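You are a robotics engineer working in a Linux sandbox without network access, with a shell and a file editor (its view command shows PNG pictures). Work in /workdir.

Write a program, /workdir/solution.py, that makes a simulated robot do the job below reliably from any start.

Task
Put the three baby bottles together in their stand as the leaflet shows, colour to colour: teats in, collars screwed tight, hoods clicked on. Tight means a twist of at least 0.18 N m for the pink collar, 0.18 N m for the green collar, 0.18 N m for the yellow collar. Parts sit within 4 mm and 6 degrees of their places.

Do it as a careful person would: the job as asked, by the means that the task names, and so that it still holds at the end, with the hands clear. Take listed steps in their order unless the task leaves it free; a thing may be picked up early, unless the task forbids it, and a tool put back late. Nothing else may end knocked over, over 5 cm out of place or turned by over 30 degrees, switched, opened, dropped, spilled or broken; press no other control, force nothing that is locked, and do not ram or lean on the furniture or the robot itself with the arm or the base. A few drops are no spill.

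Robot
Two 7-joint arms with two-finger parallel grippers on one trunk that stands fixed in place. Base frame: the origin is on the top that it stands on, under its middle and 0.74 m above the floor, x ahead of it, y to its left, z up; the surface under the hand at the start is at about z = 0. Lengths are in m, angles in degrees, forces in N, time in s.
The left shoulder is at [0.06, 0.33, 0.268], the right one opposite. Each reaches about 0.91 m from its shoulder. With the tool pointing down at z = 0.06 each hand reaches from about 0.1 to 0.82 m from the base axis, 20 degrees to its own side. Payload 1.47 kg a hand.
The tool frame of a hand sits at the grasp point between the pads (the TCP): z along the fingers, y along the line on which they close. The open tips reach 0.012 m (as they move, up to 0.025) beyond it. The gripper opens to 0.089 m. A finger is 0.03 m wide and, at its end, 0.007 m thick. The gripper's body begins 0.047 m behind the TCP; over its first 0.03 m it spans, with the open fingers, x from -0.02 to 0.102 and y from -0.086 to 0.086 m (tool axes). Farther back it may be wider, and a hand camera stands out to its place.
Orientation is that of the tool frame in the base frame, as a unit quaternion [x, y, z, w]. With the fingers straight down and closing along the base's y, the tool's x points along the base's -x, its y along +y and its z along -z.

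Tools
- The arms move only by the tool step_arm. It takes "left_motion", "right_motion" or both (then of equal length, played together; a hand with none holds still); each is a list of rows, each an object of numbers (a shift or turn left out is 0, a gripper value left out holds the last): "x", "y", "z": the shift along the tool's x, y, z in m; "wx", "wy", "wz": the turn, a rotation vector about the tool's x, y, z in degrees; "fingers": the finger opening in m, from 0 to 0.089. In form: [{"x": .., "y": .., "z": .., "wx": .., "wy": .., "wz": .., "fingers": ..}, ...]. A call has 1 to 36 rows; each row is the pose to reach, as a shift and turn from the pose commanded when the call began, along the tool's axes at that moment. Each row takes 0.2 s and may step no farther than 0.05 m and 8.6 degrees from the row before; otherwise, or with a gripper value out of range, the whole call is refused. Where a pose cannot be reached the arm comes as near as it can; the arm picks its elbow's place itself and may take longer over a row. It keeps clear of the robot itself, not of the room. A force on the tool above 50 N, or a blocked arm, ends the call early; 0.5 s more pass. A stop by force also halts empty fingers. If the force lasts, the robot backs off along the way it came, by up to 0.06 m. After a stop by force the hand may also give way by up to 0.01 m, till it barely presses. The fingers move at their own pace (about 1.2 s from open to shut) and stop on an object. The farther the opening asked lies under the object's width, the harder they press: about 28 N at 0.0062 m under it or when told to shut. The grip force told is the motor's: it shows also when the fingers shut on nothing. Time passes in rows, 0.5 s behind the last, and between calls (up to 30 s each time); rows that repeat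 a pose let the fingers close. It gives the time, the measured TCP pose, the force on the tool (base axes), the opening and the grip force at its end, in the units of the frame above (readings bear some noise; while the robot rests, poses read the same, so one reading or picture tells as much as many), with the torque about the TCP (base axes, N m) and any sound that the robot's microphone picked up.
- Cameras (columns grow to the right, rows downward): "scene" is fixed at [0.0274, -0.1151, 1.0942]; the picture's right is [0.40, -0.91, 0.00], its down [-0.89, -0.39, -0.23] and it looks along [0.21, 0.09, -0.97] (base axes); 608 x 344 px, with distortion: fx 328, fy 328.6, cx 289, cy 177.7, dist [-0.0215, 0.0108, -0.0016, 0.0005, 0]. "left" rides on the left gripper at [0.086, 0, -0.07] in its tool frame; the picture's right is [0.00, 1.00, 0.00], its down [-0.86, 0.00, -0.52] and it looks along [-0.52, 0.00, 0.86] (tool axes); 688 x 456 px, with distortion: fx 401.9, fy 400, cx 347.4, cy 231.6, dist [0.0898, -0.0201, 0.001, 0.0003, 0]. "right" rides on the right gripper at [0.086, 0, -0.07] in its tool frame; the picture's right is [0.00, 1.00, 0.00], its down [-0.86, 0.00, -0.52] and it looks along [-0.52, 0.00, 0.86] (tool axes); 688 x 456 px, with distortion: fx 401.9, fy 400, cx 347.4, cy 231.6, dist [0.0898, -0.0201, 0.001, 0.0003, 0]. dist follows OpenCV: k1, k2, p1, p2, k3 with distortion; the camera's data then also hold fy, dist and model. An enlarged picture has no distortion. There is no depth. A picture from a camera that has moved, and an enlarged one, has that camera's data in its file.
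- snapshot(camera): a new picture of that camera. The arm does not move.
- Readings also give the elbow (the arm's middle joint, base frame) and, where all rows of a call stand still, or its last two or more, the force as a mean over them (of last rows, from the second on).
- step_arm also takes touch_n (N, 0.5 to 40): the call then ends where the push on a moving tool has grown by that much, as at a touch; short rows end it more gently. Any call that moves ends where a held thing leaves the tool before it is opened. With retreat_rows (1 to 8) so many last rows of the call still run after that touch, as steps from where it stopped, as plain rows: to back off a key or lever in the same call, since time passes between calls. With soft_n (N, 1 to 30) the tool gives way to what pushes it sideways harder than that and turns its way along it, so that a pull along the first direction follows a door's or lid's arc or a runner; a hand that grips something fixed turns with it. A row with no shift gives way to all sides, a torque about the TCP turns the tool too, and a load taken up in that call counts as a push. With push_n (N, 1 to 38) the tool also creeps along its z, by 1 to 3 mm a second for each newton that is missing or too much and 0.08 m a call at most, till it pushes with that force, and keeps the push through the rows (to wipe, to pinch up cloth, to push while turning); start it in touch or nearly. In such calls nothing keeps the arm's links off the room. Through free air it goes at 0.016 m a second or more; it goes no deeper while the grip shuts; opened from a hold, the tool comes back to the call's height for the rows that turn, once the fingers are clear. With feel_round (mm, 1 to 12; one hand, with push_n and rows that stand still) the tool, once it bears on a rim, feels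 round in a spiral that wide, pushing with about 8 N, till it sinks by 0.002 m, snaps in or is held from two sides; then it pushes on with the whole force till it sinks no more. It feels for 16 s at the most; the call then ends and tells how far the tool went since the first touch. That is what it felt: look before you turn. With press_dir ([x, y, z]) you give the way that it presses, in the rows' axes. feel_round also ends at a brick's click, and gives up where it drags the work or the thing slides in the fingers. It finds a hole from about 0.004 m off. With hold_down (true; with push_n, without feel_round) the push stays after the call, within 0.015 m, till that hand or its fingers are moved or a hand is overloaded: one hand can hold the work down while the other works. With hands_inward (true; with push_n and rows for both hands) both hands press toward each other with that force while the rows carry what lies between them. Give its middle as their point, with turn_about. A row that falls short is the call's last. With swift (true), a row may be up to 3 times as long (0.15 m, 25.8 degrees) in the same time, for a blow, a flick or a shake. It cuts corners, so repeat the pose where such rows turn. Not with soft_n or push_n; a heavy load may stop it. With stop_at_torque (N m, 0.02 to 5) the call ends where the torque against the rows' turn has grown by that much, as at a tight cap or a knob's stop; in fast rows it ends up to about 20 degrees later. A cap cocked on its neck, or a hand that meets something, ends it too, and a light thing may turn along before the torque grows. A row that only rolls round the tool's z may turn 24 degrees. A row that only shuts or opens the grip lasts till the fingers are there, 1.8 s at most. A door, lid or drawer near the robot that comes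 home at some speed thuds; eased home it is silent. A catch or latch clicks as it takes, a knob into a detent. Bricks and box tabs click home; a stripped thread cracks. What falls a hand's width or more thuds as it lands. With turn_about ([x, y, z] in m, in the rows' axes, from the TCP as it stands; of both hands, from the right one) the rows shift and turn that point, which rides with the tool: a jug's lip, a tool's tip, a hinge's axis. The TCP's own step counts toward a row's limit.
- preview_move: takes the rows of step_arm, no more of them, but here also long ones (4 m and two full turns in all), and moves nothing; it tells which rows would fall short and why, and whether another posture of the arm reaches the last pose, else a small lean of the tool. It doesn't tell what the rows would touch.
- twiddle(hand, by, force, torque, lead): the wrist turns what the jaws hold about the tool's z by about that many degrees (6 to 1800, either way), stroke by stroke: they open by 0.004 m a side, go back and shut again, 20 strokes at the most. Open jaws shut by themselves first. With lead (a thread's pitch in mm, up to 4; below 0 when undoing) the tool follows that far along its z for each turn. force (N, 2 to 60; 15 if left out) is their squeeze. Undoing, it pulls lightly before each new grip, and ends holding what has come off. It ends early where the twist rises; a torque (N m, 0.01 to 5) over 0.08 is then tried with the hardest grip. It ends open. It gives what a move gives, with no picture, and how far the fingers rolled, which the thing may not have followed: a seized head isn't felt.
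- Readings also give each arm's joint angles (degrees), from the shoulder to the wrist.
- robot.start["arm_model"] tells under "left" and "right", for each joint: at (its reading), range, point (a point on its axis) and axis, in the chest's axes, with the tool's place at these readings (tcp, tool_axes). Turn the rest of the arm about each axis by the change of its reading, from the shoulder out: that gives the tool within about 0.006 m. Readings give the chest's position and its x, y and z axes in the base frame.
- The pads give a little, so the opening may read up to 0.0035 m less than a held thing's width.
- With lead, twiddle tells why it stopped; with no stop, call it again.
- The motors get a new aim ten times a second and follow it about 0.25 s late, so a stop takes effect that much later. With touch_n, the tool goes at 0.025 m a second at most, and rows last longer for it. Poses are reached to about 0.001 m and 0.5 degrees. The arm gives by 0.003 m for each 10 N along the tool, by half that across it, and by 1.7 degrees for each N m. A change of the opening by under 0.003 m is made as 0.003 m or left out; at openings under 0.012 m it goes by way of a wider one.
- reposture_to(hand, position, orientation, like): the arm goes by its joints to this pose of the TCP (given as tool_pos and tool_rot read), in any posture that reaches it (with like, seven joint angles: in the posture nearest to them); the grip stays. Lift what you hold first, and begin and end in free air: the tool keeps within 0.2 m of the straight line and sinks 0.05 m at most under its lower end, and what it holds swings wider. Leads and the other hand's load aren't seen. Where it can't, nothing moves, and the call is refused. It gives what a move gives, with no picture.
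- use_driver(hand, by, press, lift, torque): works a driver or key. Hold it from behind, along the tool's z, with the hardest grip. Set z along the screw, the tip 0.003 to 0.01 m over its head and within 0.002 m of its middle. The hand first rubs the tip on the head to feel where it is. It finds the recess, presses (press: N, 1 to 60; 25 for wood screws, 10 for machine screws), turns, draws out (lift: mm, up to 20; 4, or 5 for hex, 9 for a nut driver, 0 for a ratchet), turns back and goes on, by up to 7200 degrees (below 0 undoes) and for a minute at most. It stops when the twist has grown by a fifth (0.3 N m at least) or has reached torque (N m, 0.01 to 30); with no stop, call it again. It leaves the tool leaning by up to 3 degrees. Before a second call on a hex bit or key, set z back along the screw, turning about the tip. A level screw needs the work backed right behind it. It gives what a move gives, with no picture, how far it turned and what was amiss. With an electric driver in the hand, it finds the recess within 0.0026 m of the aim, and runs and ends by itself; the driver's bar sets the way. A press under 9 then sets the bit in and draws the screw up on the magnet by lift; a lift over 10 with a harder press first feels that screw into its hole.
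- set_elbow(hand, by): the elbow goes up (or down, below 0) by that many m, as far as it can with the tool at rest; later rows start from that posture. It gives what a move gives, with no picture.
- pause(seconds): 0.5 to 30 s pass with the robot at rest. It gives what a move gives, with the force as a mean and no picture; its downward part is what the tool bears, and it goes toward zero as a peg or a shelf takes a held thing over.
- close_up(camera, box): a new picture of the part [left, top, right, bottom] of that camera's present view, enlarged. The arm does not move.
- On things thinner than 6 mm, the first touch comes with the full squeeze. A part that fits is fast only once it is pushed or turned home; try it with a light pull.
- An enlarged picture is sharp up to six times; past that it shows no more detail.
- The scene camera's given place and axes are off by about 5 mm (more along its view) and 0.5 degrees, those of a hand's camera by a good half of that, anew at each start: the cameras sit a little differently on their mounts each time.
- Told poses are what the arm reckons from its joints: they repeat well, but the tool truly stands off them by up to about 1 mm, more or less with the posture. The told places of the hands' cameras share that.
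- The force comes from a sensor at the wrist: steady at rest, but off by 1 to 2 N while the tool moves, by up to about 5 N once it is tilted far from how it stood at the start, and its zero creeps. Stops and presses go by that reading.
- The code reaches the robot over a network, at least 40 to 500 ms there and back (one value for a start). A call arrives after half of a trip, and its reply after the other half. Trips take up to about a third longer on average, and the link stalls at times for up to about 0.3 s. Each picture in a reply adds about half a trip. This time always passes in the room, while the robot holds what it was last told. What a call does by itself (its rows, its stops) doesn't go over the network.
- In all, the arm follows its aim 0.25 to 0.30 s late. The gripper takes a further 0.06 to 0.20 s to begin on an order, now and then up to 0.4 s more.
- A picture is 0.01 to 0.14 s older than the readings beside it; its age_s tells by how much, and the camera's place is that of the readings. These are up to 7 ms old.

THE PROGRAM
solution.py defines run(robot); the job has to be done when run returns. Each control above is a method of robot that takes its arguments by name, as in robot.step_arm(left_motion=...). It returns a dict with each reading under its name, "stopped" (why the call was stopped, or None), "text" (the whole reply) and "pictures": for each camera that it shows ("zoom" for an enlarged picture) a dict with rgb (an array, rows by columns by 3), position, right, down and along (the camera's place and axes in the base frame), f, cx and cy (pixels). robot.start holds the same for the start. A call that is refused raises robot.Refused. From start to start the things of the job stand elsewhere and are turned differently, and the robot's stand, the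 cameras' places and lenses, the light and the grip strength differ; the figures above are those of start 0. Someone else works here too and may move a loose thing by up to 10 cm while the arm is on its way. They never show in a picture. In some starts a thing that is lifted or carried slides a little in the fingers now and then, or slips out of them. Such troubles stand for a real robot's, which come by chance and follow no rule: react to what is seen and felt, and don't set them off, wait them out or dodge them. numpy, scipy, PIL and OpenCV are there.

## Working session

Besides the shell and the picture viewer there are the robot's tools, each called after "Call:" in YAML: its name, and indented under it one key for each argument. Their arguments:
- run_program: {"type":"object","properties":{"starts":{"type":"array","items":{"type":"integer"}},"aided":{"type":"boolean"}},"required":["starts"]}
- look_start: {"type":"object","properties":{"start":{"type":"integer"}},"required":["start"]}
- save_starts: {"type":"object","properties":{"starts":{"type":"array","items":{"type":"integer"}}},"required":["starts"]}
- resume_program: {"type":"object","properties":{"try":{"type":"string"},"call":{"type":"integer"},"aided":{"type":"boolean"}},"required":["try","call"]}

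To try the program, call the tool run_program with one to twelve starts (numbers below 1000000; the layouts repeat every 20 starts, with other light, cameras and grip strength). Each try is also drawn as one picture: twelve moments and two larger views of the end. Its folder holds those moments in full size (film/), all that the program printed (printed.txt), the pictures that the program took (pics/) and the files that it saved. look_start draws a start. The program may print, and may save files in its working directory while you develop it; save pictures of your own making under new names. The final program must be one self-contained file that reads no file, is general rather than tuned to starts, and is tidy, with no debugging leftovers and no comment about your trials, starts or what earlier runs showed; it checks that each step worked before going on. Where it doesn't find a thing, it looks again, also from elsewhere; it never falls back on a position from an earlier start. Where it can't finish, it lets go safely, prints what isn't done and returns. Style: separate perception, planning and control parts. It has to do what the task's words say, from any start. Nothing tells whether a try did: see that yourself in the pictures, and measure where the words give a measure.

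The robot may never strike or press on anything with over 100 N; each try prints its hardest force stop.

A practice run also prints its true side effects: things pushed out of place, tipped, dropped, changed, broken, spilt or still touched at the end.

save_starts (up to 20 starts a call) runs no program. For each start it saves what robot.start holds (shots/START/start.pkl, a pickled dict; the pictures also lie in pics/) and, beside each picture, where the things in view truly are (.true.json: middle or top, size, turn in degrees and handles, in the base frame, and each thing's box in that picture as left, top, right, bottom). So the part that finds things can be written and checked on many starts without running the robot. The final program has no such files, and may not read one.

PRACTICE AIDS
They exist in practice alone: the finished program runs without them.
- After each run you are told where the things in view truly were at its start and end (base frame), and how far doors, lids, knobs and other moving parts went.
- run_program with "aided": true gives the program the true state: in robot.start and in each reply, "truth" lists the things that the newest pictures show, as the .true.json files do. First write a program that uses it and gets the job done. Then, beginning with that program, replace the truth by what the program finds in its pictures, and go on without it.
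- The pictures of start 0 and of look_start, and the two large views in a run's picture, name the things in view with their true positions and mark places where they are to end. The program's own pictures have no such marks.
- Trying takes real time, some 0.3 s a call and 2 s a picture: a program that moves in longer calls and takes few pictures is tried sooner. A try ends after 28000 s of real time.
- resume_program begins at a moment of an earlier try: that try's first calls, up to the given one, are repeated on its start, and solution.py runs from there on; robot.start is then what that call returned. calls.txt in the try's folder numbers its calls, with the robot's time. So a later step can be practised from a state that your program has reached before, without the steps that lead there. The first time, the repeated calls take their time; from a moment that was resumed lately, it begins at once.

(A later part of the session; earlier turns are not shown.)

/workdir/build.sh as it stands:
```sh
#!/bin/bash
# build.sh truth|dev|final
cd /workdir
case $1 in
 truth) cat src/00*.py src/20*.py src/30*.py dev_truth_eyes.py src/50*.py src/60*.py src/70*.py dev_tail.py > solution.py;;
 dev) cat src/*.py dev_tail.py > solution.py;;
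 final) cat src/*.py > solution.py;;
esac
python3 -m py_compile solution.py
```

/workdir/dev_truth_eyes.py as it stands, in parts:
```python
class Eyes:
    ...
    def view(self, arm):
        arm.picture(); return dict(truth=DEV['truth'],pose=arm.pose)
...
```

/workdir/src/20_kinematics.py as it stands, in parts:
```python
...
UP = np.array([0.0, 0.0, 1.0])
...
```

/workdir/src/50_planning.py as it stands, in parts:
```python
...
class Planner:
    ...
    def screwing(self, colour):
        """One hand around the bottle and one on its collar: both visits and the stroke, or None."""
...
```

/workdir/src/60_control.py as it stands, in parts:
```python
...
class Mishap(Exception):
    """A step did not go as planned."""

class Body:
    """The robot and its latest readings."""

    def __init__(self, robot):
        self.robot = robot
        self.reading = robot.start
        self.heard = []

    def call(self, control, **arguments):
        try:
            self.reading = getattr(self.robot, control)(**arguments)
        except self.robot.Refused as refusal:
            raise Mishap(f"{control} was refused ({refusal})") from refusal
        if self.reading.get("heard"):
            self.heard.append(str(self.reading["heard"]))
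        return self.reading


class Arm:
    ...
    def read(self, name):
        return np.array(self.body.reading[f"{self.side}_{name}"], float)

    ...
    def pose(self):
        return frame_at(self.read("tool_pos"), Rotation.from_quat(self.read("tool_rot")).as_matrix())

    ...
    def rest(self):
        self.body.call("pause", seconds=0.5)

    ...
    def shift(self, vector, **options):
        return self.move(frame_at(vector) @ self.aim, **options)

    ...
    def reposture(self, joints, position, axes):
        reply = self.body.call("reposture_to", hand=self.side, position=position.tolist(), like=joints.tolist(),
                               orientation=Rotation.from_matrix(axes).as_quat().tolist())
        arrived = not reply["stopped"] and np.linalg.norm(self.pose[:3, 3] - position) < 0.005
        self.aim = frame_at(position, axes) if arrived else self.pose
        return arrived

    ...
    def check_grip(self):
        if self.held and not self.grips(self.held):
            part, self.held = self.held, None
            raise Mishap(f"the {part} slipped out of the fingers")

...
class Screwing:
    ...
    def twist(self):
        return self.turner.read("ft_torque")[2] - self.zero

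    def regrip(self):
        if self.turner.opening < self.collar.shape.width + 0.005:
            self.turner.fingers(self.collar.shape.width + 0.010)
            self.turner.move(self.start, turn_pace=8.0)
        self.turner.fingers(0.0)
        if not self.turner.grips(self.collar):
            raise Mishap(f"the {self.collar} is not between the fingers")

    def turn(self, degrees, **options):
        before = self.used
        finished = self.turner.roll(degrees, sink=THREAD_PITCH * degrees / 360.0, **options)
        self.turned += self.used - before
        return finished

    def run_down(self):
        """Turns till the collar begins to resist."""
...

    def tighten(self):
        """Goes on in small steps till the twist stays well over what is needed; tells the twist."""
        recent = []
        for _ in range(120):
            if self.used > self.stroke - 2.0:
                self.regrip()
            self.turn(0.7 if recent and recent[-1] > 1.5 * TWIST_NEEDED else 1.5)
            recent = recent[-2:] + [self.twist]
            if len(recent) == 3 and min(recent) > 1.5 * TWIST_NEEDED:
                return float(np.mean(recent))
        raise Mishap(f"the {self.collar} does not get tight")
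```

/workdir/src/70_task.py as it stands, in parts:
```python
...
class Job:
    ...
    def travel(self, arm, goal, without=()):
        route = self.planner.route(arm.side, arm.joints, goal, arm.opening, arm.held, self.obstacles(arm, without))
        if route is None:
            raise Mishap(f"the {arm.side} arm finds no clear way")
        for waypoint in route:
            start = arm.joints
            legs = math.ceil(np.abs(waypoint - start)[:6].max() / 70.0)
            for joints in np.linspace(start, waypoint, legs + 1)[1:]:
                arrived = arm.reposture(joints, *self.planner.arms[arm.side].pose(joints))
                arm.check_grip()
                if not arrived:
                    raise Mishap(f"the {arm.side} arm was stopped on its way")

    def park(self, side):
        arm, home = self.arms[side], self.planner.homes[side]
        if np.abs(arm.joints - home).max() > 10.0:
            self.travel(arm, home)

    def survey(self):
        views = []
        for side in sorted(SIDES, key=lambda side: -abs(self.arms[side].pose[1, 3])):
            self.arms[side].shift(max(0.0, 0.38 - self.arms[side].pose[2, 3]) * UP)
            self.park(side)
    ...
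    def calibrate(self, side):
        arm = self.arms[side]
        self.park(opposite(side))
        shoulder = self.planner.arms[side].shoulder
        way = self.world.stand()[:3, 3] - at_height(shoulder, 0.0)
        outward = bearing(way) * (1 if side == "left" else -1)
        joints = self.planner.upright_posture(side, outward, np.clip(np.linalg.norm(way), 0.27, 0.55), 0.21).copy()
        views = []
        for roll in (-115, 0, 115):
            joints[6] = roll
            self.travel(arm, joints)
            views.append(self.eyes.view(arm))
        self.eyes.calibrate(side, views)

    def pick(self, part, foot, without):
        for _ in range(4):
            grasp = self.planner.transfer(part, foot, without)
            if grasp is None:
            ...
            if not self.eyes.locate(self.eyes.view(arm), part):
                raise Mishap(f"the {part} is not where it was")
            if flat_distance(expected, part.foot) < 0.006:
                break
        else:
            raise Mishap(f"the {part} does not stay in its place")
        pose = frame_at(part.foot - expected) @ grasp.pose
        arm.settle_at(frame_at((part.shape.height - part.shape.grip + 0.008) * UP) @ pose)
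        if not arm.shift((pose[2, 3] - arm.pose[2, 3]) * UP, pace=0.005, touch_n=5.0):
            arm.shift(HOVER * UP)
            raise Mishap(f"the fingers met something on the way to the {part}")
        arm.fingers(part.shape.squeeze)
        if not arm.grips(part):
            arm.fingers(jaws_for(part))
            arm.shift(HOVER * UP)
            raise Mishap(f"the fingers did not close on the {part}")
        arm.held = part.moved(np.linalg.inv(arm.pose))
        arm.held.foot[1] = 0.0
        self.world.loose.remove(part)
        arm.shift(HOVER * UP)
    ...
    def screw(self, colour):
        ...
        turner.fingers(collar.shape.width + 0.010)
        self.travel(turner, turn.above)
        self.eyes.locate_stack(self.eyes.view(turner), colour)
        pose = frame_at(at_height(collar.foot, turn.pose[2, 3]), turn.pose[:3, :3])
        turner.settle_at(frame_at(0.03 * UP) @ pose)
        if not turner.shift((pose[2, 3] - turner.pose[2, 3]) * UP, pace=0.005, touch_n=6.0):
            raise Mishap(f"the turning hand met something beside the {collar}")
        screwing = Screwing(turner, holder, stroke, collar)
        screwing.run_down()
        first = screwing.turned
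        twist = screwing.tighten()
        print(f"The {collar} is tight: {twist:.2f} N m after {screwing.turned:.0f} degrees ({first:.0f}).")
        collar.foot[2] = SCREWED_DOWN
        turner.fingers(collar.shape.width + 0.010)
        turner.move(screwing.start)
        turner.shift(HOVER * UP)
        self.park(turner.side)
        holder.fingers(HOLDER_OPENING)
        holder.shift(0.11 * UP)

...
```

```bash
cd /workdir; cat runs/024_start0/printed.txt runs/024_start1/printed.txt; grep -h -E "run_down|tighten" runs/024_start0/trace.txt | awk '{$2=substr($2,length($2)-22); print}' | cut -c1-120 | sed -n 28,52p
```

```text
The pink collar is tight: 0.53 N m after 579 degrees (574).
The green collar is tight: 0.36 N m after 588 degrees (587).
The yellow collar is tight: 0.68 N m after 578 degrees (575).
Trouble: the fingers did not close on the pink collar.
The pink collar is tight: 0.52 N m after 581 degrees (578).
The green collar is tight: 0.59 N m after 585 degrees (582).
The yellow collar is tight: 0.50 N m after 572 degrees (568).
212 run_down/turn/roll/move l [0.3819, 0.0471, 0.1329] y85 F [1.2, 0.3, -0.1] T -0.03 o 0.0496 26.6 stopped in row 15 (l
213 tighten/turn/roll/move l [0.382, 0.047, 0.1328] y84 F [0.3, -0.5, 0.5] T 0.03 o 0.0496 27.3
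214 tighten/turn/roll/move l [0.382, 0.0471, 0.133] y83 F [0.0, 0.1, 1.1] T 0.26 o 0.0496 27.2
215 tighten/turn/roll/move l [0.3819, 0.047, 0.1333] y82 F [-0.4, -0.5, 0.6] T 0.47 o 0.0496 27.1
216 tighten/turn/roll/move l [0.3818, 0.047, 0.1333] y81 F [-0.4, -0.8, -0.1] T 0.55 o 0.0492 26.9
217 tighten/turn/roll/move l [0.3818, 0.047, 0.1333] y81 F [-0.3, -0.7, 0.4] T 0.61 o 0.0492 26.8
260 run_down/regrip/fingers r [0.383, -0.0424, 0.1335] y-120 F [-0.02, 0.39, 0.52] T -0.01 o 0.0508 26.4
261 rew/run_down/shift/move r [0.3831, -0.0423, 0.1334] y-120 F [-0.7, -0.1, 2.6] T -0.01 o 0.0508 27.0
262 run_down/turn/roll/move r [0.3835, -0.044, 0.1326] y140 F [2.0, -3.7, 3.6] T 0.02 o 0.0508 27.0
263 run_down/regrip/fingers r [0.3833, -0.0449, 0.1326] y140 F [0.75, -0.05, 0.34] T -0.02 o 0.06 0.0
264 ew/run_down/regrip/move r [0.383, -0.0426, 0.1338] y-120 F [0.4, 0.0, 0.1] T -0.02 o 0.06 0.0
265 run_down/regrip/fingers r [0.3831, -0.0426, 0.1338] y-120 F [0.2, -0.11, 0.33] T -0.02 o 0.0504 27.3
266 rew/run_down/shift/move r [0.3832, -0.0426, 0.1338] y-120 F [-0.3, -0.8, 2.5] T -0.02 o 0.0504 27.3
267 run_down/turn/roll/move r [0.3833, -0.0441, 0.1327] y140 F [0.8, -3.7, 3.5] T 0.01 o 0.0504 28.0
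268 run_down/regrip/fingers r [0.383, -0.0438, 0.1327] y140 F [0.53, -0.62, 0.13] T -0.02 o 0.0595 0.0
269 ew/run_down/regrip/move r [0.383, -0.0428, 0.1335] y-120 F [-0.1, 0.0, 0.0] T -0.02 o 0.0595 0.0
270 run_down/regrip/fingers r [0.383, -0.0429, 0.1336] y-120 F [0.03, -0.17, 0.15] T -0.02 o 0.0496 27.4
271 rew/run_down/shift/move r [0.383, -0.0428, 0.1335] y-120 F [-0.6, -0.8, 2.3] T -0.02 o 0.0496 27.2
272 run_down/turn/roll/move r [0.3833, -0.0441, 0.1324] y140 F [0.4, -3.2, 3.0] T 0.02 o 0.0496 27.1
273 run_down/regrip/fingers r [0.3833, -0.0446, 0.1324] y140 F [0.54, -0.22, -0.03] T -0.01 o 0.0595 0.0
274 ew/run_down/regrip/move r [0.383, -0.0429, 0.1332] y-120 F [0.5, 0.3, -0.5] T -0.02 o 0.0595 0.1
275 run_down/regrip/fingers r [0.3831, -0.0429, 0.1333] y-120 F [0.57, 0.42, -0.13] T -0.02 o 0.0508 27.5
276 rew/run_down/shift/move r [0.3831, -0.0428, 0.1333] y-120 F [0.2, 0.3, 2.2] T -0.05 o 0.0508 27.0
277 run_down/turn/roll/move r [0.3834, -0.0439, 0.1328] y140 F [1.1, -3.6, 3.2] T 0.01 o 0.0508 27.9
278 run_down/regrip/fingers r [0.3832, -0.045, 0.1326] y140 F [0.06, -0.35, 0.2] T -0.02 o 0.06 0.0
```

```bash
cd /workdir; python3 - <<'E'
s=open('src/60_control.py').read()
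a=s.index('    def tighten(self)')
s=s[:a]+'''    def tighten(self):
        """Goes on in small steps till the twist stays well over what is needed; tells the twist."""
        for _ in range(8):
            self.run_down()
            for _ in range(14):
                if self.used > self.stroke - 2.0:
                    self.regrip()
                self.turn(1.0)
                twists = [self.twist]
                while len(twists) < 4 and np.mean(twists) > 1.6 * TWIST_NEEDED:
                    self.turner.rest()
                    twists.append(self.twist)
                if np.mean(twists) > 1.6 * TWIST_NEEDED:
                    return float(np.mean(twists))
        raise Mishap(f"the {self.collar} does not get tight")

'''
s=s.replace('''class Body:''','''class Refusal(Mishap):
    """The robot would not run a call."""


class Body:''').replace('raise Mishap(f"{control} was refused','raise Refusal(f"{control} was refused')
open('src/60_control.py','w').write(s)
s=open('src/70_task.py').read()
a=s.index('        for waypoint in route:'); b=s.index('    def park(')
s=s[:a]+'''        for waypoint in route:
            legs = math.ceil(np.abs(waypoint - arm.joints)[:6].max() / 70.0)
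            for joints in np.linspace(arm.joints, waypoint, legs + 1)[1:]:
                self.swing(arm, joints)

    def swing(self, arm, joints, halvings=4):
        try:
            arrived = arm.reposture(joints, *self.planner.arms[arm.side].pose(joints))
        except Refusal:
            if not halvings:
                raise
            self.swing(arm, (arm.joints + joints) / 2, halvings - 1)
            return self.swing(arm, joints, halvings - 1)
        arm.check_grip()
        if not arrived:
            raise Mishap(f"the {arm.side} arm was stopped on its way")

'''+s[b:]
s=s.replace('''        screwing.run_down()
        first = screwing.turned
''','').replace(" degrees ({first:.0f}).",' degrees.')
s=s.replace('''        if not arm.shift((pose[2, 3] - arm.pose[2, 3]) * UP, pace=0.005, touch_n=5.0):
            arm.shift(HOVER * UP)
            raise Mishap(f"the fingers met something on the way to the {part}")
''','''        self.eyes.view(arm)
        if not arm.shift((pose[2, 3] - arm.pose[2, 3]) * UP, pace=0.005, touch_n=5.0):
            arm.shift(HOVER * UP)
            raise Mishap(f"the fingers met something on the way to the {part}")
        self.eyes.view(arm)
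''')
open('src/70_task.py','w').write(s)
E
./build.sh truth
```

```text
(no output)
```

Call:
run_program:
  starts: [2,3,4,5,6,7,8,9,10,11]
  aided: true

```text
start 2: the program ran to its end; ended at 503 s after 301 calls; force stops 0; side effects: none; picture: runs/026_start2/film.png
truly, at the start (base frame, m): bottle stand middle [0.37, 0.158, 0.02], turned -27.0 degrees; teat middle [0.396, 0.304, 0.019], turned 144.0 degrees; green baby bottle middle [0.367, 0.41, 0.056], turned 144.0 degrees; teat middle [0.312, 0.326, 0.019], turned -89.0 degrees; yellow baby bottle middle [0.058, 0.499, 0.056], turned -27.0 degrees; pink collar middle [0.119, 0.037, 0.009], turned -151.0 degrees; pink hood middle [0.303, -0.138, 0.023], turned 138.0 degrees; green collar middle [0.312, -0.31, 0.009], turned 168.0 degrees; green hood middle [0.169, 0.24, 0.023], turned 123.0 degrees; yellow collar middle [0.096, -0.053, 0.009], turned 58.0 degrees; yellow hood middle [0.299, -0.046, 0.023], turned -15.0 degrees; leaflet middle [0.635, 0.161, 0.133], turned -92.0 degrees; bud vase middle [0.66, 0.69, 0.075], turned -90.0 degrees
truly, at the end (base frame, m): bottle stand middle [0.369, 0.159, 0.02], turned -27.0 degrees; pink baby bottle middle [0.289, 0.199, 0.064], turned 130.0 degrees; teat middle [0.29, 0.199, 0.135], turned 134.0 degrees; green baby bottle middle [0.369, 0.159, 0.064], turned 105.0 degrees; teat middle [0.369, 0.158, 0.135], turned -131.0 degrees; yellow baby bottle middle [0.45, 0.117, 0.064], turned 61.0 degrees; teat middle [0.185, 0.349, 0.019], turned 56.0 degrees; pink collar middle [0.119, 0.037, 0.009], turned -151.0 degrees; pink hood middle [0.303, -0.138, 0.023], turned 138.0 degrees; green collar middle [0.312, -0.31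, 0.009], turned 168.0 degrees; green hood middle [0.169, 0.24, 0.023], turned 123.0 degrees; yellow collar middle [0.096, -0.053, 0.009], turned 58.0 degrees; yellow hood middle [0.299, -0.046, 0.023], turned -15.0 degrees
SLID yellow bottle [-0.0042 -0.0002  0.0013] 3
Trouble: the fingers did not close on the teat.
Trouble: the fingers met something on the way to the teat.
Trouble: the fingers met something on the way to the teat.
Trouble: the fingers met something on the way to the teat.
Trouble: the fingers met something on the way to the teat.
Not done: the fingers met something on the way to the teat.

start 3: the program ran to its end; ended at 306 s after 236 calls; force stops 0; side effects: none; picture: runs/026_start3/film.png
truly, at the start (base frame, m): bottle stand middle [0.365, 0.131, 0.02], turned -90.0 degrees; pink baby bottle middle [0.467, 0.199, 0.056], turned -160.0 degrees; teat middle [0.058, 0.227, 0.019], turned 106.0 degrees; green baby bottle middle [0.399, 0.458, 0.056], turned -149.0 degrees; teat middle [0.199, 0.11, 0.019], turned 8.0 degrees; yellow baby bottle middle [0.228, 0.353, 0.056], turned 108.0 degrees; teat middle [0.289, 0.464, 0.019], turned 92.0 degrees; pink collar middle [0.265, 0.245, 0.009], turned -148.0 degrees; pink hood middle [0.114, -0.1, 0.023], turned -153.0 degrees; green collar middle [0.373, -0.165, 0.009], turned -130.0 degrees; green hood middle [0.228, -0.038, 0.023], turned 109.0 degrees; yellow collar middle [0.467, 0.103, 0.009], turned 20.0 degrees; yellow hood middle [0.332, -0.072, 0.023], turned -76.0 degrees; leaflet middle [0.646, 0.077, 0.133], turned -99.0 degrees
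truly, at the end (base frame, m): bottle stand middle [0.365, 0.131, 0.02], turned -90.0 degrees; pink baby bottle middle [0.366, 0.221, 0.064], turned -160.0 degrees; teat middle [0.058, 0.227, 0.019], turned 106.0 degrees; green baby bottle middle [0.365, 0.131, 0.064], turned 141.0 degrees; teat middle [0.366, 0.221, 0.135], turned -1.0 degrees; yellow baby bottle middle [0.365, 0.04, 0.064], turned -112.0 degrees; teat middle [0.289, 0.464, 0.019], turned 92.0 degrees; pink collar middle [0.265, 0.245, 0.009], turned -148.0 degrees; pink hood middle [0.114, -0.1, 0.023], turned -153.0 degrees; green collar middle [0.373, -0.165, 0.009], turned -130.0 degrees; green hood middle [0.228, -0.038, 0.023], turned 109.0 degrees; yellow collar middle [0.467, 0.103, 0.009], turned 20.0 degrees; yellow hood middle [0.332, -0.072, 0.023], turned -76.0 degrees
Trouble: reposture_to was refused (it found no way there; nothing moved).
Trouble: reposture_to was refused (it found no way there; nothing moved).
Trouble: reposture_to was refused (it found no way there; nothing moved).
Trouble: reposture_to was refused (it found no way there; nothing moved).
Not done: reposture_to was refused (it found no way there; nothing moved).

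start 4: the program ran to its end; ended at 908 s after 560 calls; force stops 0; side effects: none; picture: runs/026_start4/film.png
truly, at the start (base frame, m): bottle stand middle [0.403, 0.089, 0.02], turned -80.0 degrees; pink baby bottle middle [0.225, 0.089, 0.056], turned 152.0 degrees; teat middle [0.207, 0.347, 0.019], turned 127.0 degrees; green baby bottle middle [0.557, 0.168, 0.056], turned -142.0 degrees; teat middle [0.275, 0.268, 0.019], turned -83.0 degrees; yellow baby bottle middle [0.384, 0.411, 0.056], turned 109.0 degrees; teat middle [0.371, 0.296, 0.019], turned 74.0 degrees; pink collar middle [0.485, -0.297, 0.009], turned -87.0 degrees; pink hood middle [0.396, -0.128, 0.023], turned -27.0 degrees; green collar middle [0.299, -0.214, 0.009], turned 108.0 degrees; green hood middle [0.521, 0.075, 0.023], turned -83.0 degrees; yellow collar middle [0.505, -0.132, 0.009], turned -12.0 degrees; yellow hood middle [0.281, -0.061, 0.023], turned -96.0 degrees; leaflet middle [0.732, 0.078, 0.133], turned -93.0 degrees
truly, at the end (base frame, m): bottle stand middle [0.403, 0.089, 0.02], turned -80.0 degrees; pink baby bottle middle [0.387, 0.177, 0.064], turned -157.0 degrees; teat middle [0.419, 0.001, 0.135], turned -72.0 degrees; green baby bottle middle [0.404, 0.089, 0.064], turned -162.0 degrees; teat middle [0.403, 0.089, 0.135], turned -101.0 degrees; yellow baby bottle middle [0.418, 0.001, 0.064], turned 55.0 degrees; teat middle [0.387, 0.177, 0.135], turned 75.0 degrees; pink collar middle [0.387, 0.177, 0.117], turned 122.0 degrees; pink hood middle [0.387, 0.177, 0.141], turned 3.0 degrees; green collar middle [0.404, 0.089, 0.117], turned -67.0 degrees; green hood middle [0.404, 0.089, 0.141], turned -93.0 degrees;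 yellow collar middle [0.418, 0.001, 0.117], turned 167.0 degrees; yellow hood middle [0.418, 0.001, 0.141], turned -96.0 degrees
The pink collar is tight: 0.29 N m after 573 degrees.
The green collar is tight: 0.52 N m after 579 degrees.
The yellow collar is tight: 0.31 N m after 571 degrees.

start 5: the program ran to its end; ended at 383 s after 267 calls; force stops 0; side effects: none; picture: runs/026_start5/film.png
truly, at the start (base frame, m): bottle stand middle [0.444, 0.024, 0.02], turned -8.0 degrees; pink baby bottle middle [0.338, 0.42, 0.056], turned 4.0 degrees; teat middle [0.153, 0.208, 0.019], turned 95.0 degrees; green baby bottle middle [0.326, 0.313, 0.056], turned -167.0 degrees; teat middle [0.253, 0.035, 0.019], turned 126.0 degrees; yellow baby bottle middle [0.635, 0.333, 0.056], turned 104.0 degrees; teat middle [0.23, 0.28, 0.019], turned 133.0 degrees; pink collar middle [0.35, -0.211, 0.009], turned 113.0 degrees; pink hood middle [0.267, -0.102, 0.023], turned -49.0 degrees; green collar middle [0.457, -0.31, 0.009], turned -112.0 degrees; green hood middle [0.354, 0.149, 0.023], turned 49.0 degrees; yellow collar middle [0.214, -0.252, 0.009], turned -108.0 degrees; yellow hood middle [0.139, 0.039, 0.023], turned -18.0 degrees
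truly, at the end (base frame, m): bottle stand middle [0.444, 0.024, 0.02], turned -8.0 degrees; pink baby bottle middle [0.355, 0.037, 0.064], turned -56.0 degrees; teat middle [0.153, 0.208, 0.019], turned 95.0 degrees; green baby bottle middle [0.444, 0.023, 0.064], turned 153.0 degrees; teat middle [0.355, 0.037, 0.135], turned 155.0 degrees; yellow baby bottle middle [0.534, 0.011, 0.064], turned 74.0 degrees; teat middle [0.444, 0.023, 0.135], turned 75.0 degrees; pink collar middle [0.35, -0.211, 0.009], turned 113.0 degrees; pink hood middle [0.267, -0.102, 0.023], turned -49.0 degrees; green collar middle [0.457, -0.31, 0.009], turned -112.0 degrees; green hood middle [0.354, 0.149, 0.023], turned 49.0 degrees; yellow collar middle [0.214, -0.252, 0.009], turned -108.0 degrees; yellow hood middle [0.139, 0.039, 0.023], turned -18.0 degrees
Trouble: reposture_to was refused (it found no way there; nothing moved).
Trouble: reposture_to was refused (it found no way there; nothing moved).
Trouble: reposture_to was refused (it found no way there; nothing moved).
Trouble: reposture_to was refused (it found no way there; nothing moved).
Not done: reposture_to was refused (it found no way there; nothing moved).

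start 6: the program ran to its end; ended at 338 s after 200 calls; force stops 1, the hardest at 71 N; side effects: none; picture: runs/026_start6/film.png
truly, at the start (base frame, m): bottle stand middle [0.37, 0.0, 0.02], turned -90.0 degrees; pink baby bottle middle [0.477, 0.176, 0.056], turned 50.0 degrees; teat middle [0.226, 0.387, 0.019], turned 34.0 degrees; green baby bottle middle [0.146, 0.154, 0.056], turned -26.0 degrees; teat middle [0.303, 0.47, 0.019], turned -9.0 degrees; yellow baby bottle middle [0.376, 0.241, 0.056], turned 174.0 degrees; teat middle [0.29, 0.229, 0.019], turned -40.0 degrees; pink collar middle [0.169, -0.029, 0.009], turned 90.0 degrees; pink hood middle [0.269, -0.06, 0.023], turned 166.0 degrees; green collar middle [0.279, -0.241, 0.009], turned 89.0 degrees; green hood middle [0.468, -0.019, 0.023], turned -23.0 degrees; yellow collar middle [0.247, 0.102, 0.009], turned 122.0 degrees; yellow hood middle [0.204, -0.428, 0.023], turned -165.0 degrees; leaflet middle [0.646, -0.07, 0.133], turned -90.0 degrees
truly, at the end (base frame, m): bottle stand middle [0.357, -0.031, 0.02], turned -86.0 degrees; pink baby bottle middle [0.35, 0.059, 0.064], turned 27.0 degrees; teat middle [0.358, -0.031, 0.135], turned -113.0 degrees; green baby bottle middle [0.357, -0.031, 0.064], turned -43.0 degrees; teat middle [0.363, -0.121, 0.135], turned -85.0 degrees; yellow baby bottle middle [0.363, -0.121, 0.064], turned 138.0 degrees; teat middle [0.35, 0.058, 0.135], turned -50.0 degrees; pink collar middle [0.35, 0.059, 0.122], turned 116.0 degrees; pink hood middle [0.269, -0.06, 0.023], turned 166.0 degrees; green collar middle [0.279, -0.241, 0.009], turned 89.0 degrees; yellow collar middle [0.247, 0.102, 0.009], turned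 122.0 degrees; yellow hood middle [0.204, -0.428, 0.023], turned -165.0 degrees; leaflet middle [0.646, -0.07, 0.133], turned -90.0 degrees
Trouble: the left arm was stopped on its way.
Not done: the left arm was stopped on its way.

start 7: the program ran to its end; ended at 857 s after 565 calls; force stops 0; side effects: none; picture: runs/026_start7/film.png
truly, at the start (base frame, m): bottle stand middle [0.408, 0.152, 0.02], turned -91.0 degrees; pink baby bottle middle [0.567, 0.386, 0.056], turned -120.0 degrees; teat middle [0.38, 0.39, 0.019], turned -136.0 degrees; green baby bottle middle [0.461, 0.397, 0.056], turned -52.0 degrees; teat middle [0.568, 0.298, 0.019], turned -160.0 degrees; yellow baby bottle middle [0.266, 0.06, 0.056], turned 160.0 degrees; teat middle [0.299, 0.473, 0.019], turned -109.0 degrees; pink collar middle [0.251, -0.044, 0.009], turned 42.0 degrees; pink hood middle [0.315, 0.176, 0.023], turned -21.0 degrees; green collar middle [0.461, -0.078, 0.009], turned -11.0 degrees; green hood middle [0.378, -0.169, 0.023], turned -120.0 degrees; yellow collar middle [0.35, -0.249, 0.009], turned 73.0 degrees; yellow hood middle [0.561, 0.003, 0.023], turned 128.0 degrees; leaflet middle [0.739, 0.094, 0.133], turned -88.0 degrees
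truly, at the end (base frame, m): bottle stand middle [0.409, 0.152, 0.02], turned -91.0 degrees; pink baby bottle middle [0.41, 0.242, 0.064], turned -131.0 degrees; teat middle [0.41, 0.242, 0.135], turned -167.0 degrees; green baby bottle middle [0.408, 0.151, 0.064], turned -112.0 degrees; teat middle [0.408, 0.151, 0.135], turned 150.0 degrees; yellow baby bottle middle [0.408, 0.062, 0.064], turned 157.0 degrees; teat middle [0.407, 0.062, 0.135], turned -126.0 degrees; pink collar middle [0.41, 0.242, 0.117], turned -118.0 degrees; pink hood middle [0.41, 0.242, 0.141], turned -162.0 degrees; green collar middle [0.408, 0.151, 0.117], turned 139.0 degrees; yellow hood middle [0.408, 0.062, 0.141], turned 143.0 degrees
The pink collar is tight: 0.42 N m after 571 degrees.
The green collar is tight: 0.35 N m after 577 degrees.
The yellow collar is tight: 0.56 N m after 576 degrees.

start 8: the program ran to its end; ended at 251 s after 204 calls; force stops 0; side effects: none; picture: runs/026_start8/film.png
truly, at the start (base frame, m): bottle stand middle [0.458, 0.05, 0.02], turned 108.0 degrees; pink baby bottle middle [0.282, 0.108, 0.056], turned -69.0 degrees; teat middle [0.237, 0.239, 0.019], turned 88.0 degrees; green baby bottle middle [0.29, -0.07, 0.056], turned 17.0 degrees; teat middle [0.184, -0.038, 0.019], turned -55.0 degrees; yellow baby bottle middle [0.113, 0.175, 0.056], turned 0.0 degrees; teat middle [0.353, 0.303, 0.019], turned -4.0 degrees; pink collar middle [0.197, -0.4, 0.009], turned 119.0 degrees; pink hood middle [0.474, -0.23, 0.023], turned 71.0 degrees; green collar middle [0.225, -0.172, 0.009], turned 116.0 degrees; green hood middle [0.377, -0.269, 0.023], turned -63.0 degrees; yellow collar middle [0.428, -0.54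, 0.009], turned -42.0 degrees; yellow hood middle [0.432, -0.393, 0.023], turned -47.0 degrees; leaflet middle [0.72, -0.102, 0.133], turned -85.0 degrees
truly, at the end (base frame, m): bottle stand middle [0.458, 0.05, 0.02], turned 108.0 degrees; pink baby bottle middle [0.486, -0.036, 0.064], turned -59.0 degrees; teat middle [0.237, 0.239, 0.019], turned 88.0 degrees; green baby bottle middle [0.459, 0.051, 0.064], turned 27.0 degrees; teat middle [0.184, -0.038, 0.019], turned -55.0 degrees; yellow baby bottle middle [0.113, 0.175, 0.056], turned 0.0 degrees; teat middle [0.353, 0.303, 0.019], turned -4.0 degrees; pink collar middle [0.197, -0.4, 0.009], turned 119.0 degrees; pink hood middle [0.474, -0.23, 0.023], turned 71.0 degrees; green collar middle [0.225, -0.172, 0.009], turned 116.0 degrees; green hood middle [0.377, -0.269, 0.023], turned -63.0 degrees; yellow collar middle [0.428, -0.54, 0.009], turned -42.0 degrees; yellow hood middle [0.432, -0.393, 0.023], turned -47.0 degrees
Trouble: reposture_to was refused (it found no way there; nothing moved).
Trouble: reposture_to was refused (it found no way there; nothing moved).
Trouble: reposture_to was refused (it found no way there; nothing moved).
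Trouble: reposture_to was refused (it found no way there; nothing moved).
Not done: reposture_to was refused (it found no way there; nothing moved).

start 9: the program ran to its end; ended at 257 s after 199 calls; force stops 0; side effects: none; picture: runs/026_start9/film.png
truly, at the start (base frame, m): bottle stand middle [0.463, -0.09, 0.02], turned 61.0 degrees; pink baby bottle middle [0.562, 0.205, 0.056], turned -171.0 degrees; teat middle [0.337, 0.37, 0.019], turned 152.0 degrees; green baby bottle middle [0.312, 0.181, 0.056], turned -103.0 degrees; teat middle [0.144, 0.004, 0.019], turned -146.0 degrees; teat middle [0.421, 0.114, 0.019], turned 109.0 degrees; pink collar middle [0.575, -0.287, 0.009], turned 11.0 degrees; pink hood middle [0.282, -0.111, 0.023], turned 42.0 degrees; green collar middle [0.507, -0.413, 0.009], turned 4.0 degrees; green hood middle [0.175, -0.141, 0.023], turned -85.0 degrees; yellow collar middle [0.415, -0.352, 0.009], turned 27.0 degrees; yellow hood middle [0.172, -0.281, 0.023], turned 104.0 degrees; leaflet middle [0.722, -0.105, 0.133], turned -90.0 degrees
truly, at the end (base frame, m): bottle stand middle [0.463, -0.09, 0.02], turned 61.0 degrees; pink baby bottle middle [0.419, -0.169, 0.064], turned 148.0 degrees; teat middle [0.337, 0.37, 0.019], turned 152.0 degrees; green baby bottle middle [0.464, -0.091, 0.064], turned -143.0 degrees; teat middle [0.144, 0.004, 0.019], turned -146.0 degrees; yellow baby bottle middle [0.064, 0.153, 0.056], turned -120.0 degrees; teat middle [0.421, 0.114, 0.019], turned 109.0 degrees; pink collar middle [0.575, -0.287, 0.009], turned 11.0 degrees; pink hood middle [0.282, -0.111, 0.023], turned 42.0 degrees; green collar middle [0.507, -0.413, 0.009], turned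 4.0 degrees; green hood middle [0.175, -0.141, 0.023], turned -85.0 degrees; yellow collar middle [0.415, -0.352, 0.009], turned 27.0 degrees; yellow hood middle [0.172, -0.281, 0.023], turned 104.0 degrees
Trouble: reposture_to was refused (it found no way there; nothing moved).
Trouble: reposture_to was refused (it found no way there; nothing moved).
Trouble: reposture_to was refused (it found no way there; nothing moved).
Trouble: reposture_to was refused (it found no way there; nothing moved).
Not done: reposture_to was refused (it found no way there; nothing moved).

start 10: the program ran to its end; ended at 211 s after 178 calls; force stops 0; side effects: none; picture: runs/026_start10/film.png
truly, at the start (base frame, m): bottle stand middle [0.459, 0.079, 0.02], turned -174.0 degrees; pink baby bottle middle [0.297, 0.193, 0.056], turned -97.0 degrees; teat middle [0.321, 0.387, 0.019], turned -64.0 degrees; green baby bottle middle [0.177, 0.259, 0.056], turned -37.0 degrees; teat middle [0.515, 0.444, 0.019], turned -162.0 degrees; yellow baby bottle middle [0.249, 0.114, 0.056], turned -162.0 degrees; teat middle [0.353, 0.293, 0.019], turned -85.0 degrees; pink collar middle [0.278, -0.143, 0.009], turned -72.0 degrees; pink hood middle [0.182, -0.009, 0.023], turned -174.0 degrees; green collar middle [0.555, -0.064, 0.009], turned 108.0 degrees; green hood middle [0.408, -0.085, 0.023], turned 142.0 degrees; yellow collar middle [0.447, -0.23, 0.009], turned 22.0 degrees; yellow hood middle [0.324, -0.229, 0.023], turned -44.0 degrees; leaflet middle [0.753, 0.154, 0.133], turned -90.0 degrees
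truly, at the end (base frame, m): bottle stand middle [0.459, 0.079, 0.02], turned -174.0 degrees; pink baby bottle middle [0.55, 0.089, 0.064], turned -137.0 degrees; teat middle [0.321, 0.387, 0.019], turned -64.0 degrees; green baby bottle middle [0.177, 0.259, 0.056], turned -37.0 degrees; teat middle [0.515, 0.444, 0.019], turned -162.0 degrees; yellow baby bottle middle [0.249, 0.114, 0.056], turned -162.0 degrees; teat middle [0.353, 0.293, 0.019], turned -85.0 degrees; pink collar middle [0.278, -0.143, 0.009], turned -72.0 degrees; pink hood middle [0.182, -0.009, 0.023], turned -174.0 degrees; green collar middle [0.555, -0.064, 0.009], turned 108.0 degrees; green hood middle [0.408, -0.085, 0.023], turned 142.0 degrees; yellow collar middle [0.447, -0.23, 0.009], turned 22.0 degrees; yellow hood middle [0.324, -0.229, 0.023], turned -44.0 degrees
Trouble: reposture_to was refused (it found no way there; nothing moved).
Trouble: reposture_to was refused (it found no way there; nothing moved).
Trouble: reposture_to was refused (it found no way there; nothing moved).
Trouble: reposture_to was refused (it found no way there; nothing moved).
Not done: reposture_to was refused (it found no way there; nothing moved).

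start 11: the program ran to its end; ended at 913 s after 510 calls; force stops 0; side effects: none; picture: runs/026_start11/film.png
truly, at the start (base frame, m): bottle stand middle [0.478, -0.144, 0.02], turned -180.0 degrees; pink baby bottle middle [0.442, 0.052, 0.056], turned 80.0 degrees; teat middle [0.551, 0.082, 0.019], turned 33.0 degrees; green baby bottle middle [0.335, 0.366, 0.056], turned 120.0 degrees; teat middle [0.25, -0.229, 0.019], turned 47.0 degrees; yellow baby bottle middle [0.222, -0.089, 0.056], turned -98.0 degrees; teat middle [0.33, 0.126, 0.019], turned 112.0 degrees; pink collar middle [0.393, -0.318, 0.009], turned 89.0 degrees; pink hood middle [0.406, -0.046, 0.023], turned -151.0 degrees; green collar middle [0.473, -0.377, 0.009], turned -3.0 degrees; green hood middle [0.302, -0.451, 0.023], turned 23.0 degrees; yellow hood middle [0.518, -0.264, 0.023], turned -174.0 degrees; leaflet middle [0.742, -0.052, 0.133], turned -89.0 degrees
truly, at the end (base frame, m): bottle stand middle [0.478, -0.143, 0.02], turned -180.0 degrees; pink baby bottle middle [0.567, -0.142, 0.064], turned 48.0 degrees; teat middle [0.567, -0.143, 0.135], turned 9.0 degrees; green baby bottle middle [0.477, -0.144, 0.064], turned 70.0 degrees; teat middle [0.478, -0.143, 0.135], turned 67.0 degrees; yellow baby bottle middle [0.387, -0.143, 0.064], turned -117.0 degrees; teat middle [0.386, -0.144, 0.135], turned 84.0 degrees; pink collar middle [0.567, -0.142, 0.117], turned -108.0 degrees; pink hood middle [0.567, -0.142, 0.141], turned 149.0 degrees; green collar middle [0.477, -0.144, 0.117], turned 169.0 degrees; green hood middle [0.477, -0.144, 0.141], turned 63.0 degrees; yellow collar middle [0.387, -0.143, 0.117], turned -139.0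 degrees; yellow hood middle [0.387, -0.143, 0.141], turned -147.0 degrees
The pink collar is tight: 0.38 N m after 588 degrees.
The green collar is tight: 0.30 N m after 579 degrees.
The yellow collar is tight: 0.49 N m after 576 degrees.
```

```bash
cd /workdir; for s in 3 5 8 9 10; do echo == $s; python3 - <<E
import re,ast,numpy as np
L=open('runs/026_start$s/trace.txt').read().splitlines()
i=[k for k,l in enumerate(L) if l.startswith('REFUSED')]
first=None
for k in range(max(0,i[0]-2),i[0]+16):
    l=L[k]
    if l.startswith('REF'):
        d=ast.literal_eval(l[l.index('{'):]); print('  REF',d['hand'][0],np.round(d['position'],3),np.round(d['like']))
    else: print(l[:110])
    if 'recover' in l: break
E
done
```

```text
== 3
87 fit/place/travel/swing/reposture l [0.4986, 0.3235, 0.2583] y-80 F [1.4, 0.4, -1.7] T -0.03 o 0.05 24.3  dq
   MOVED yellow baby bottle [0.227, 0.353, 0.146] [0.517, 0.323, 0.243] 56.0 50
  REF l [0.501 0.06  0.287] [ 43. -15. -12. 139.  54.  17. -11.]
  REF l [0.544 0.19  0.302] [ 41. -19. -16. 142.  82.  -2.  -9.]
88 travel/swing/swing/swing/reposture l [0.5333, 0.2611, 0.2866] y-108 F [1.6, 0.5, -0.9] T -0.09 o 0.05 24.2 
89 travel/swing/swing/swing/reposture l [0.5442, 0.1897, 0.3032] y-138 F [1.9, 0.4, -0.2] T -0.12 o 0.05 23.9 
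90 place/travel/swing/swing/reposture l [0.5008, 0.0594, 0.2867] y175 F [1.4, 0.0, -0.4] T -0.09 o 0.05 24.2  
91 fit/place/travel/swing/reposture l [0.3646, 0.0414, 0.178] y120 F [-0.1, -0.3, -0.2] T 0.01 o 0.05 23.9  dq
92 fit/place/view/picture snapshot
93 fit/place/settle_at/move l [0.3651, 0.0414, 0.1284] y120 F [0.0, -0.2, -0.2] T 0.02 o 0.05 23.9    
94 place/settle_at/shift/move l [0.3642, 0.0407, 0.128] y120 F [0.0, -0.4, -0.2] T 0.01 o 0.05 24.7    
95 fit/place/insert/lower_onto/rest l [0.3643, 0.0407, 0.1281] y120 F [0.0, -0.36, -0.28] T 0.01 o 0.05 24.3  
96 place/insert/lower_onto/move l [0.3644, 0.0413, 0.1143] y120 F [0.1, -0.2, -0.2] T 0.02 o 0.05 23.8  stoppe
97 insert/lower_onto/shift/move l [0.3644, 0.0413, 0.1131] y120 F [0.11, -0.2, -0.14] T 0.02 o 0.05 24.0    
98 place/insert/lower_onto/move l [0.3645, 0.0412, 0.0875] y120 F [-0.1, -0.1, 0.9] T 0.01 o 0.05 24.2  stoppe
99 insert/lower_onto/shift/move l [0.3646, 0.041, 0.0874] y120 F [-0.47, 0.12, 2.55] T 0.01 o 0.05 23.8    
100 fit/place/let_go/fingers l [0.3646, 0.0414, 0.0864] y120 F [-0.03, -0.12, 0.96] T 0.02 o 0.066 0.0    
101 place/let_go/shift/move l [0.3639, 0.0409, 0.1773] y120 F [0.2, -0.2, 0.0] T 0.0 o 0.066 0.0    
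== 5
146 fit/pick/travel/swing/reposture l [0.4899, 0.4777, 0.4343] y176 F [0.2, 0.1, -0.2] T 0.11 o 0.0481 0.1  dq
147 fit/pick/travel/swing/reposture l [0.4771, 0.1478, 0.3095] y42 F [0.2, 0.1, 0.2] T 0.12 o 0.0481 0.0  dq 1
  REF l [0.153 0.208 0.123] [   3.  -31.   34.  160. -157.  -49.    8.]
148 pick/travel/swing/swing/reposture l [0.3118, 0.1013, 0.1814] y13 F [0.1, 0.2, 0.1] T 0.05 o 0.0481 0.1  dq
  REF l [0.153 0.208 0.123] [   3.  -31.   34.  160. -157.  -49.    8.]
149 travel/swing/swing/swing/reposture l [0.2237, 0.1386, 0.1382] y1 F [0.2, 0.2, -0.5] T 0.02 o 0.0481 0.0  d
  REF l [0.153 0.208 0.123] [   3.  -31.   34.  160. -157.  -49.    8.]
150 swing/swing/swing/swing/reposture l [0.1846, 0.1707, 0.127] y-4 F [-0.2, 0.9, 0.0] T 0.01 o 0.0481 0.1  dq
  REF l [0.153 0.208 0.123] [   3.  -31.   34.  160. -157.  -49.    8.]
151 swing/swing/swing/swing/reposture l [0.1679, 0.1885, 0.1245] y-7 F [0.4, 0.4, 0.3] T 0.0 o 0.0481 0.1  dq 
  REF l [0.153 0.208 0.123] [   3.  -31.   34.  160. -157.  -49.    8.]
152 recover/fingers l [0.1682, 0.1883, 0.1245] y-7 F [0.11, 0.47, 0.02] T 0.0 o 0.0883 0.1    
== 8
87 fit/pick/travel/swing/reposture l [0.5135, 0.4206, 0.4661] y170 F [-0.6, -0.7, -0.3] T 0.03 o 0.0655 0.0  d
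88 fit/pick/travel/swing/reposture l [0.4141, 0.0353, 0.355] y15 F [-0.4, -0.1, -0.3] T 0.04 o 0.0655 0.0  dq 
  REF l [0.113 0.175 0.169] [  28.  -33.   29.  153. -162.  -57.    2.]
89 pick/travel/swing/swing/reposture l [0.2263, 0.0245, 0.2275] y-16 F [0.1, 0.3, 0.6] T -0.02 o 0.0655 0.0  d
  REF l [0.113 0.175 0.169] [  28.  -33.   29.  153. -162.  -57.    2.]
90 travel/swing/swing/swing/reposture l [0.1533, 0.0879, 0.1839] y-28 F [-0.3, 0.1, -0.1] T 0.0 o 0.0655 0.0  
  REF l [0.113 0.175 0.169] [  28.  -33.   29.  153. -162.  -57.    2.]
  REF l [0.128 0.13  0.172] [  25.  -33.   27.  152. -154.  -51.    1.]
91 swing/swing/swing/swing/reposture l [0.1396, 0.1083, 0.177] y-31 F [-0.4, -0.2, 0.1] T 0.01 o 0.0655 0.0  d
  REF l [0.128 0.13  0.172] [  25.  -33.   27.  152. -154.  -51.    1.]
92 recover/fingers l [0.1396, 0.1084, 0.1771] y-31 F [-0.12, -0.21, -0.01] T 0.0 o 0.0887 0.1    
== 9
82 fit/pick/travel/swing/reposture l [0.4632, 0.2752, 0.6145] y-175 F [0.1, 0.2, 0.1] T -0.02 o 0.0661 0.1  dq
83 fit/pick/travel/swing/reposture l [0.3145, -0.02, 0.4862] y-16 F [0.1, 0.2, 0.3] T -0.03 o 0.0661 0.1  dq 2
  REF l [0.064 0.153 0.219] [ -11.  -70.   45.  152. -138.  -91.    8.]
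84 pick/travel/swing/swing/reposture l [0.1905, 0.0112, 0.3023] y-6 F [0.0, 0.2, 0.3] T -0.02 o 0.0661 0.0  dq
  REF l [0.064 0.153 0.219] [ -11.  -70.   45.  152. -138.  -91.    8.]
85 travel/swing/swing/swing/reposture l [0.1279, 0.0779, 0.2416] y-3 F [0.1, 0.4, 0.5] T -0.02 o 0.0661 0.0  d
  REF l [0.064 0.153 0.219] [ -11.  -70.   45.  152. -138.  -91.    8.]
  REF l [0.096 0.117 0.225] [  -9.  -68.   43.  150. -133.  -82.    9.]
86 swing/swing/swing/swing/reposture l [0.1121, 0.0969, 0.2325] y-3 F [0.3, 0.1, 0.3] T -0.02 o 0.0661 0.1  dq
  REF l [0.096 0.117 0.225] [  -9.  -68.   43.  150. -133.  -82.    9.]
87 recover/fingers l [0.1121, 0.0969, 0.2324] y-3 F [0.36, 0.05, 0.23] T -0.01 o 0.0887 0.0    
== 10
61 fit/pick/travel/swing/reposture l [0.6175, 0.1067, 0.318] y124 F [-0.2, -0.1, 0.0] T 0.0 o 0.0657 0.2  dq 4
62 fit/pick/travel/swing/reposture l [0.4325, 0.0517, 0.2909] y43 F [0.0, -0.8, -0.4] T 0.08 o 0.0657 0.0  dq 
  REF l [0.177 0.259 0.169] [  -7.  -38.   23.  158. -164.  -59.   13.]
63 pick/travel/swing/swing/reposture l [0.2992, 0.1183, 0.2102] y20 F [0.1, -0.4, -0.1] T 0.02 o 0.0657 0.1  d
  REF l [0.177 0.259 0.169] [  -7.  -38.   23.  158. -164.  -59.   13.]
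64 travel/swing/swing/swing/reposture l [0.2346, 0.1824, 0.1797] y14 F [0.1, 0.0, -0.2] T 0.0 o 0.0657 0.1  dq
  REF l [0.177 0.259 0.169] [  -7.  -38.   23.  158. -164.  -59.   13.]
  REF l [0.205 0.219 0.172] [  -6.  -36.   22.  156. -156.  -54.   11.]
65 swing/swing/swing/swing/reposture l [0.2196, 0.2007, 0.1749] y13 F [0.1, -0.1, 0.2] T -0.01 o 0.0657 0.1  d
  REF l [0.205 0.219 0.172] [  -6.  -36.   22.  156. -156.  -54.   11.]
66 recover/fingers l [0.2196, 0.2007, 0.1748] y13 F [0.11, -0.16, 0.15] T -0.01 o 0.0888 0.0    
```

```bash
cd /workdir; tail -n 8 runs/026_start6/trace.txt | cut -c1-260; grep -n -B7 -A3 -m2 "recover" runs/026_start2/trace.txt | cut -c1-200 | head -30; grep -n "touch" runs/026_start2/trace.txt | grep pick | cut -c1-200
```

```text
192 place/let_go/shift/move l [0.3711, 0.0886, 0.2274] y140 F [0.1, 0.5, 0.5] T 0.01 o 0.0637 0.0    
193 fit/place/view/picture snapshot
194 fit/screw/fingers l [0.3713, 0.0886, 0.2269] y140 F [-0.14, 0.1, -0.09] T 0.0 o 0.0676 0.1    
195 fit/screw/travel/swing/reposture l [0.2484, 0.2234, 0.2909] y164 F [-0.7, 0.3, -0.5] T 0.0 o 0.0676 0.0  dq 3   
196 fit/screw/travel/swing/reposture l [0.4627, 0.1731, 0.0392] y115 F [-0.6, 0.5, 0.2] T 0.02 o 0.0676 0.1  dq 1   
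197 fit/screw/travel/swing/reposture l [0.5885, 0.0574, 0.2869] y123 F [-0.8, -1.1, 1.1] T 0.22 o 0.0676 0.1  dq 185   
   MOVED bottle stand [0.37, 0.0, 0.02] [0.357, -0.031, 0.02] -86.0 0
198 fit/screw/travel/swing/reposture l [0.4435, 0.11, 0.0299] y110 F [-1.4, 1.2, 4.0] T 0.16 o 0.0681 0.8  dq 16 stopped (left hand): the force on the tool passed its limit at 71 N (the readings are from after the stop); th  
121-117 pick/settle_at/shift/move r [0.3123, 0.3257, 0.0704] y-110 F [-0.4, -0.1, -0.4] T 0.0 o 0.048 0.0    
122-118 fit/pick/view/picture snapshot
123-119 fit/pick/shift/move r [0.3121, 0.326, 0.0332] y-110 F [-0.6, 0.0, -0.3] T 0.01 o 0.048 0.1    
124-120 fit/pick/view/picture snapshot
125-121 fit/pick/fingers r [0.3121, 0.3259, 0.0333] y-110 F [-0.56, 0.02, -0.31] T 0.01 o 0.017 0.1    
126-122 fit/pick/fingers r [0.3121, 0.3259, 0.0332] y-110 F [-0.54, 0.03, -0.31] T 0.01 o 0.048 0.2    
127-123 fit/pick/shift/move r [0.3117, 0.3261, 0.1226] y-110 F [-0.3, 0.1, -0.3] T 0.0 o 0.048 0.0    
128:124 recover/fingers l [0.3198, 0.479, 0.3799] y-150 F [-0.15, 0.1, -0.07] T 0.01 o 0.0887 0.1    
129:125 recover/fingers r [0.3117, 0.3261, 0.1226] y-110 F [-0.34, 0.13, -0.34] T 0.0 o 0.0883 0.1    
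130-126 recover/survey/shift/move l [0.3198, 0.479, 0.3799] y-150 F [-0.1, 0.1, 0.1] T 0.0 o 0.0887 0.1    
131-127 recover/survey/shift/move r [0.3112, 0.3246, 0.1986] y-110 F [-0.8, 0.0, -0.2] T 0.0 o 0.0883 0.0    ['right hand out of reach, approached as far as the arm can']
132-128 survey/park/travel/swing/reposture r [0.5733, -0.143, 0.3812] y-159 F [-0.3, 0.1, -0.5] T 0.01 o 0.0883 0.1  dq 1   
```

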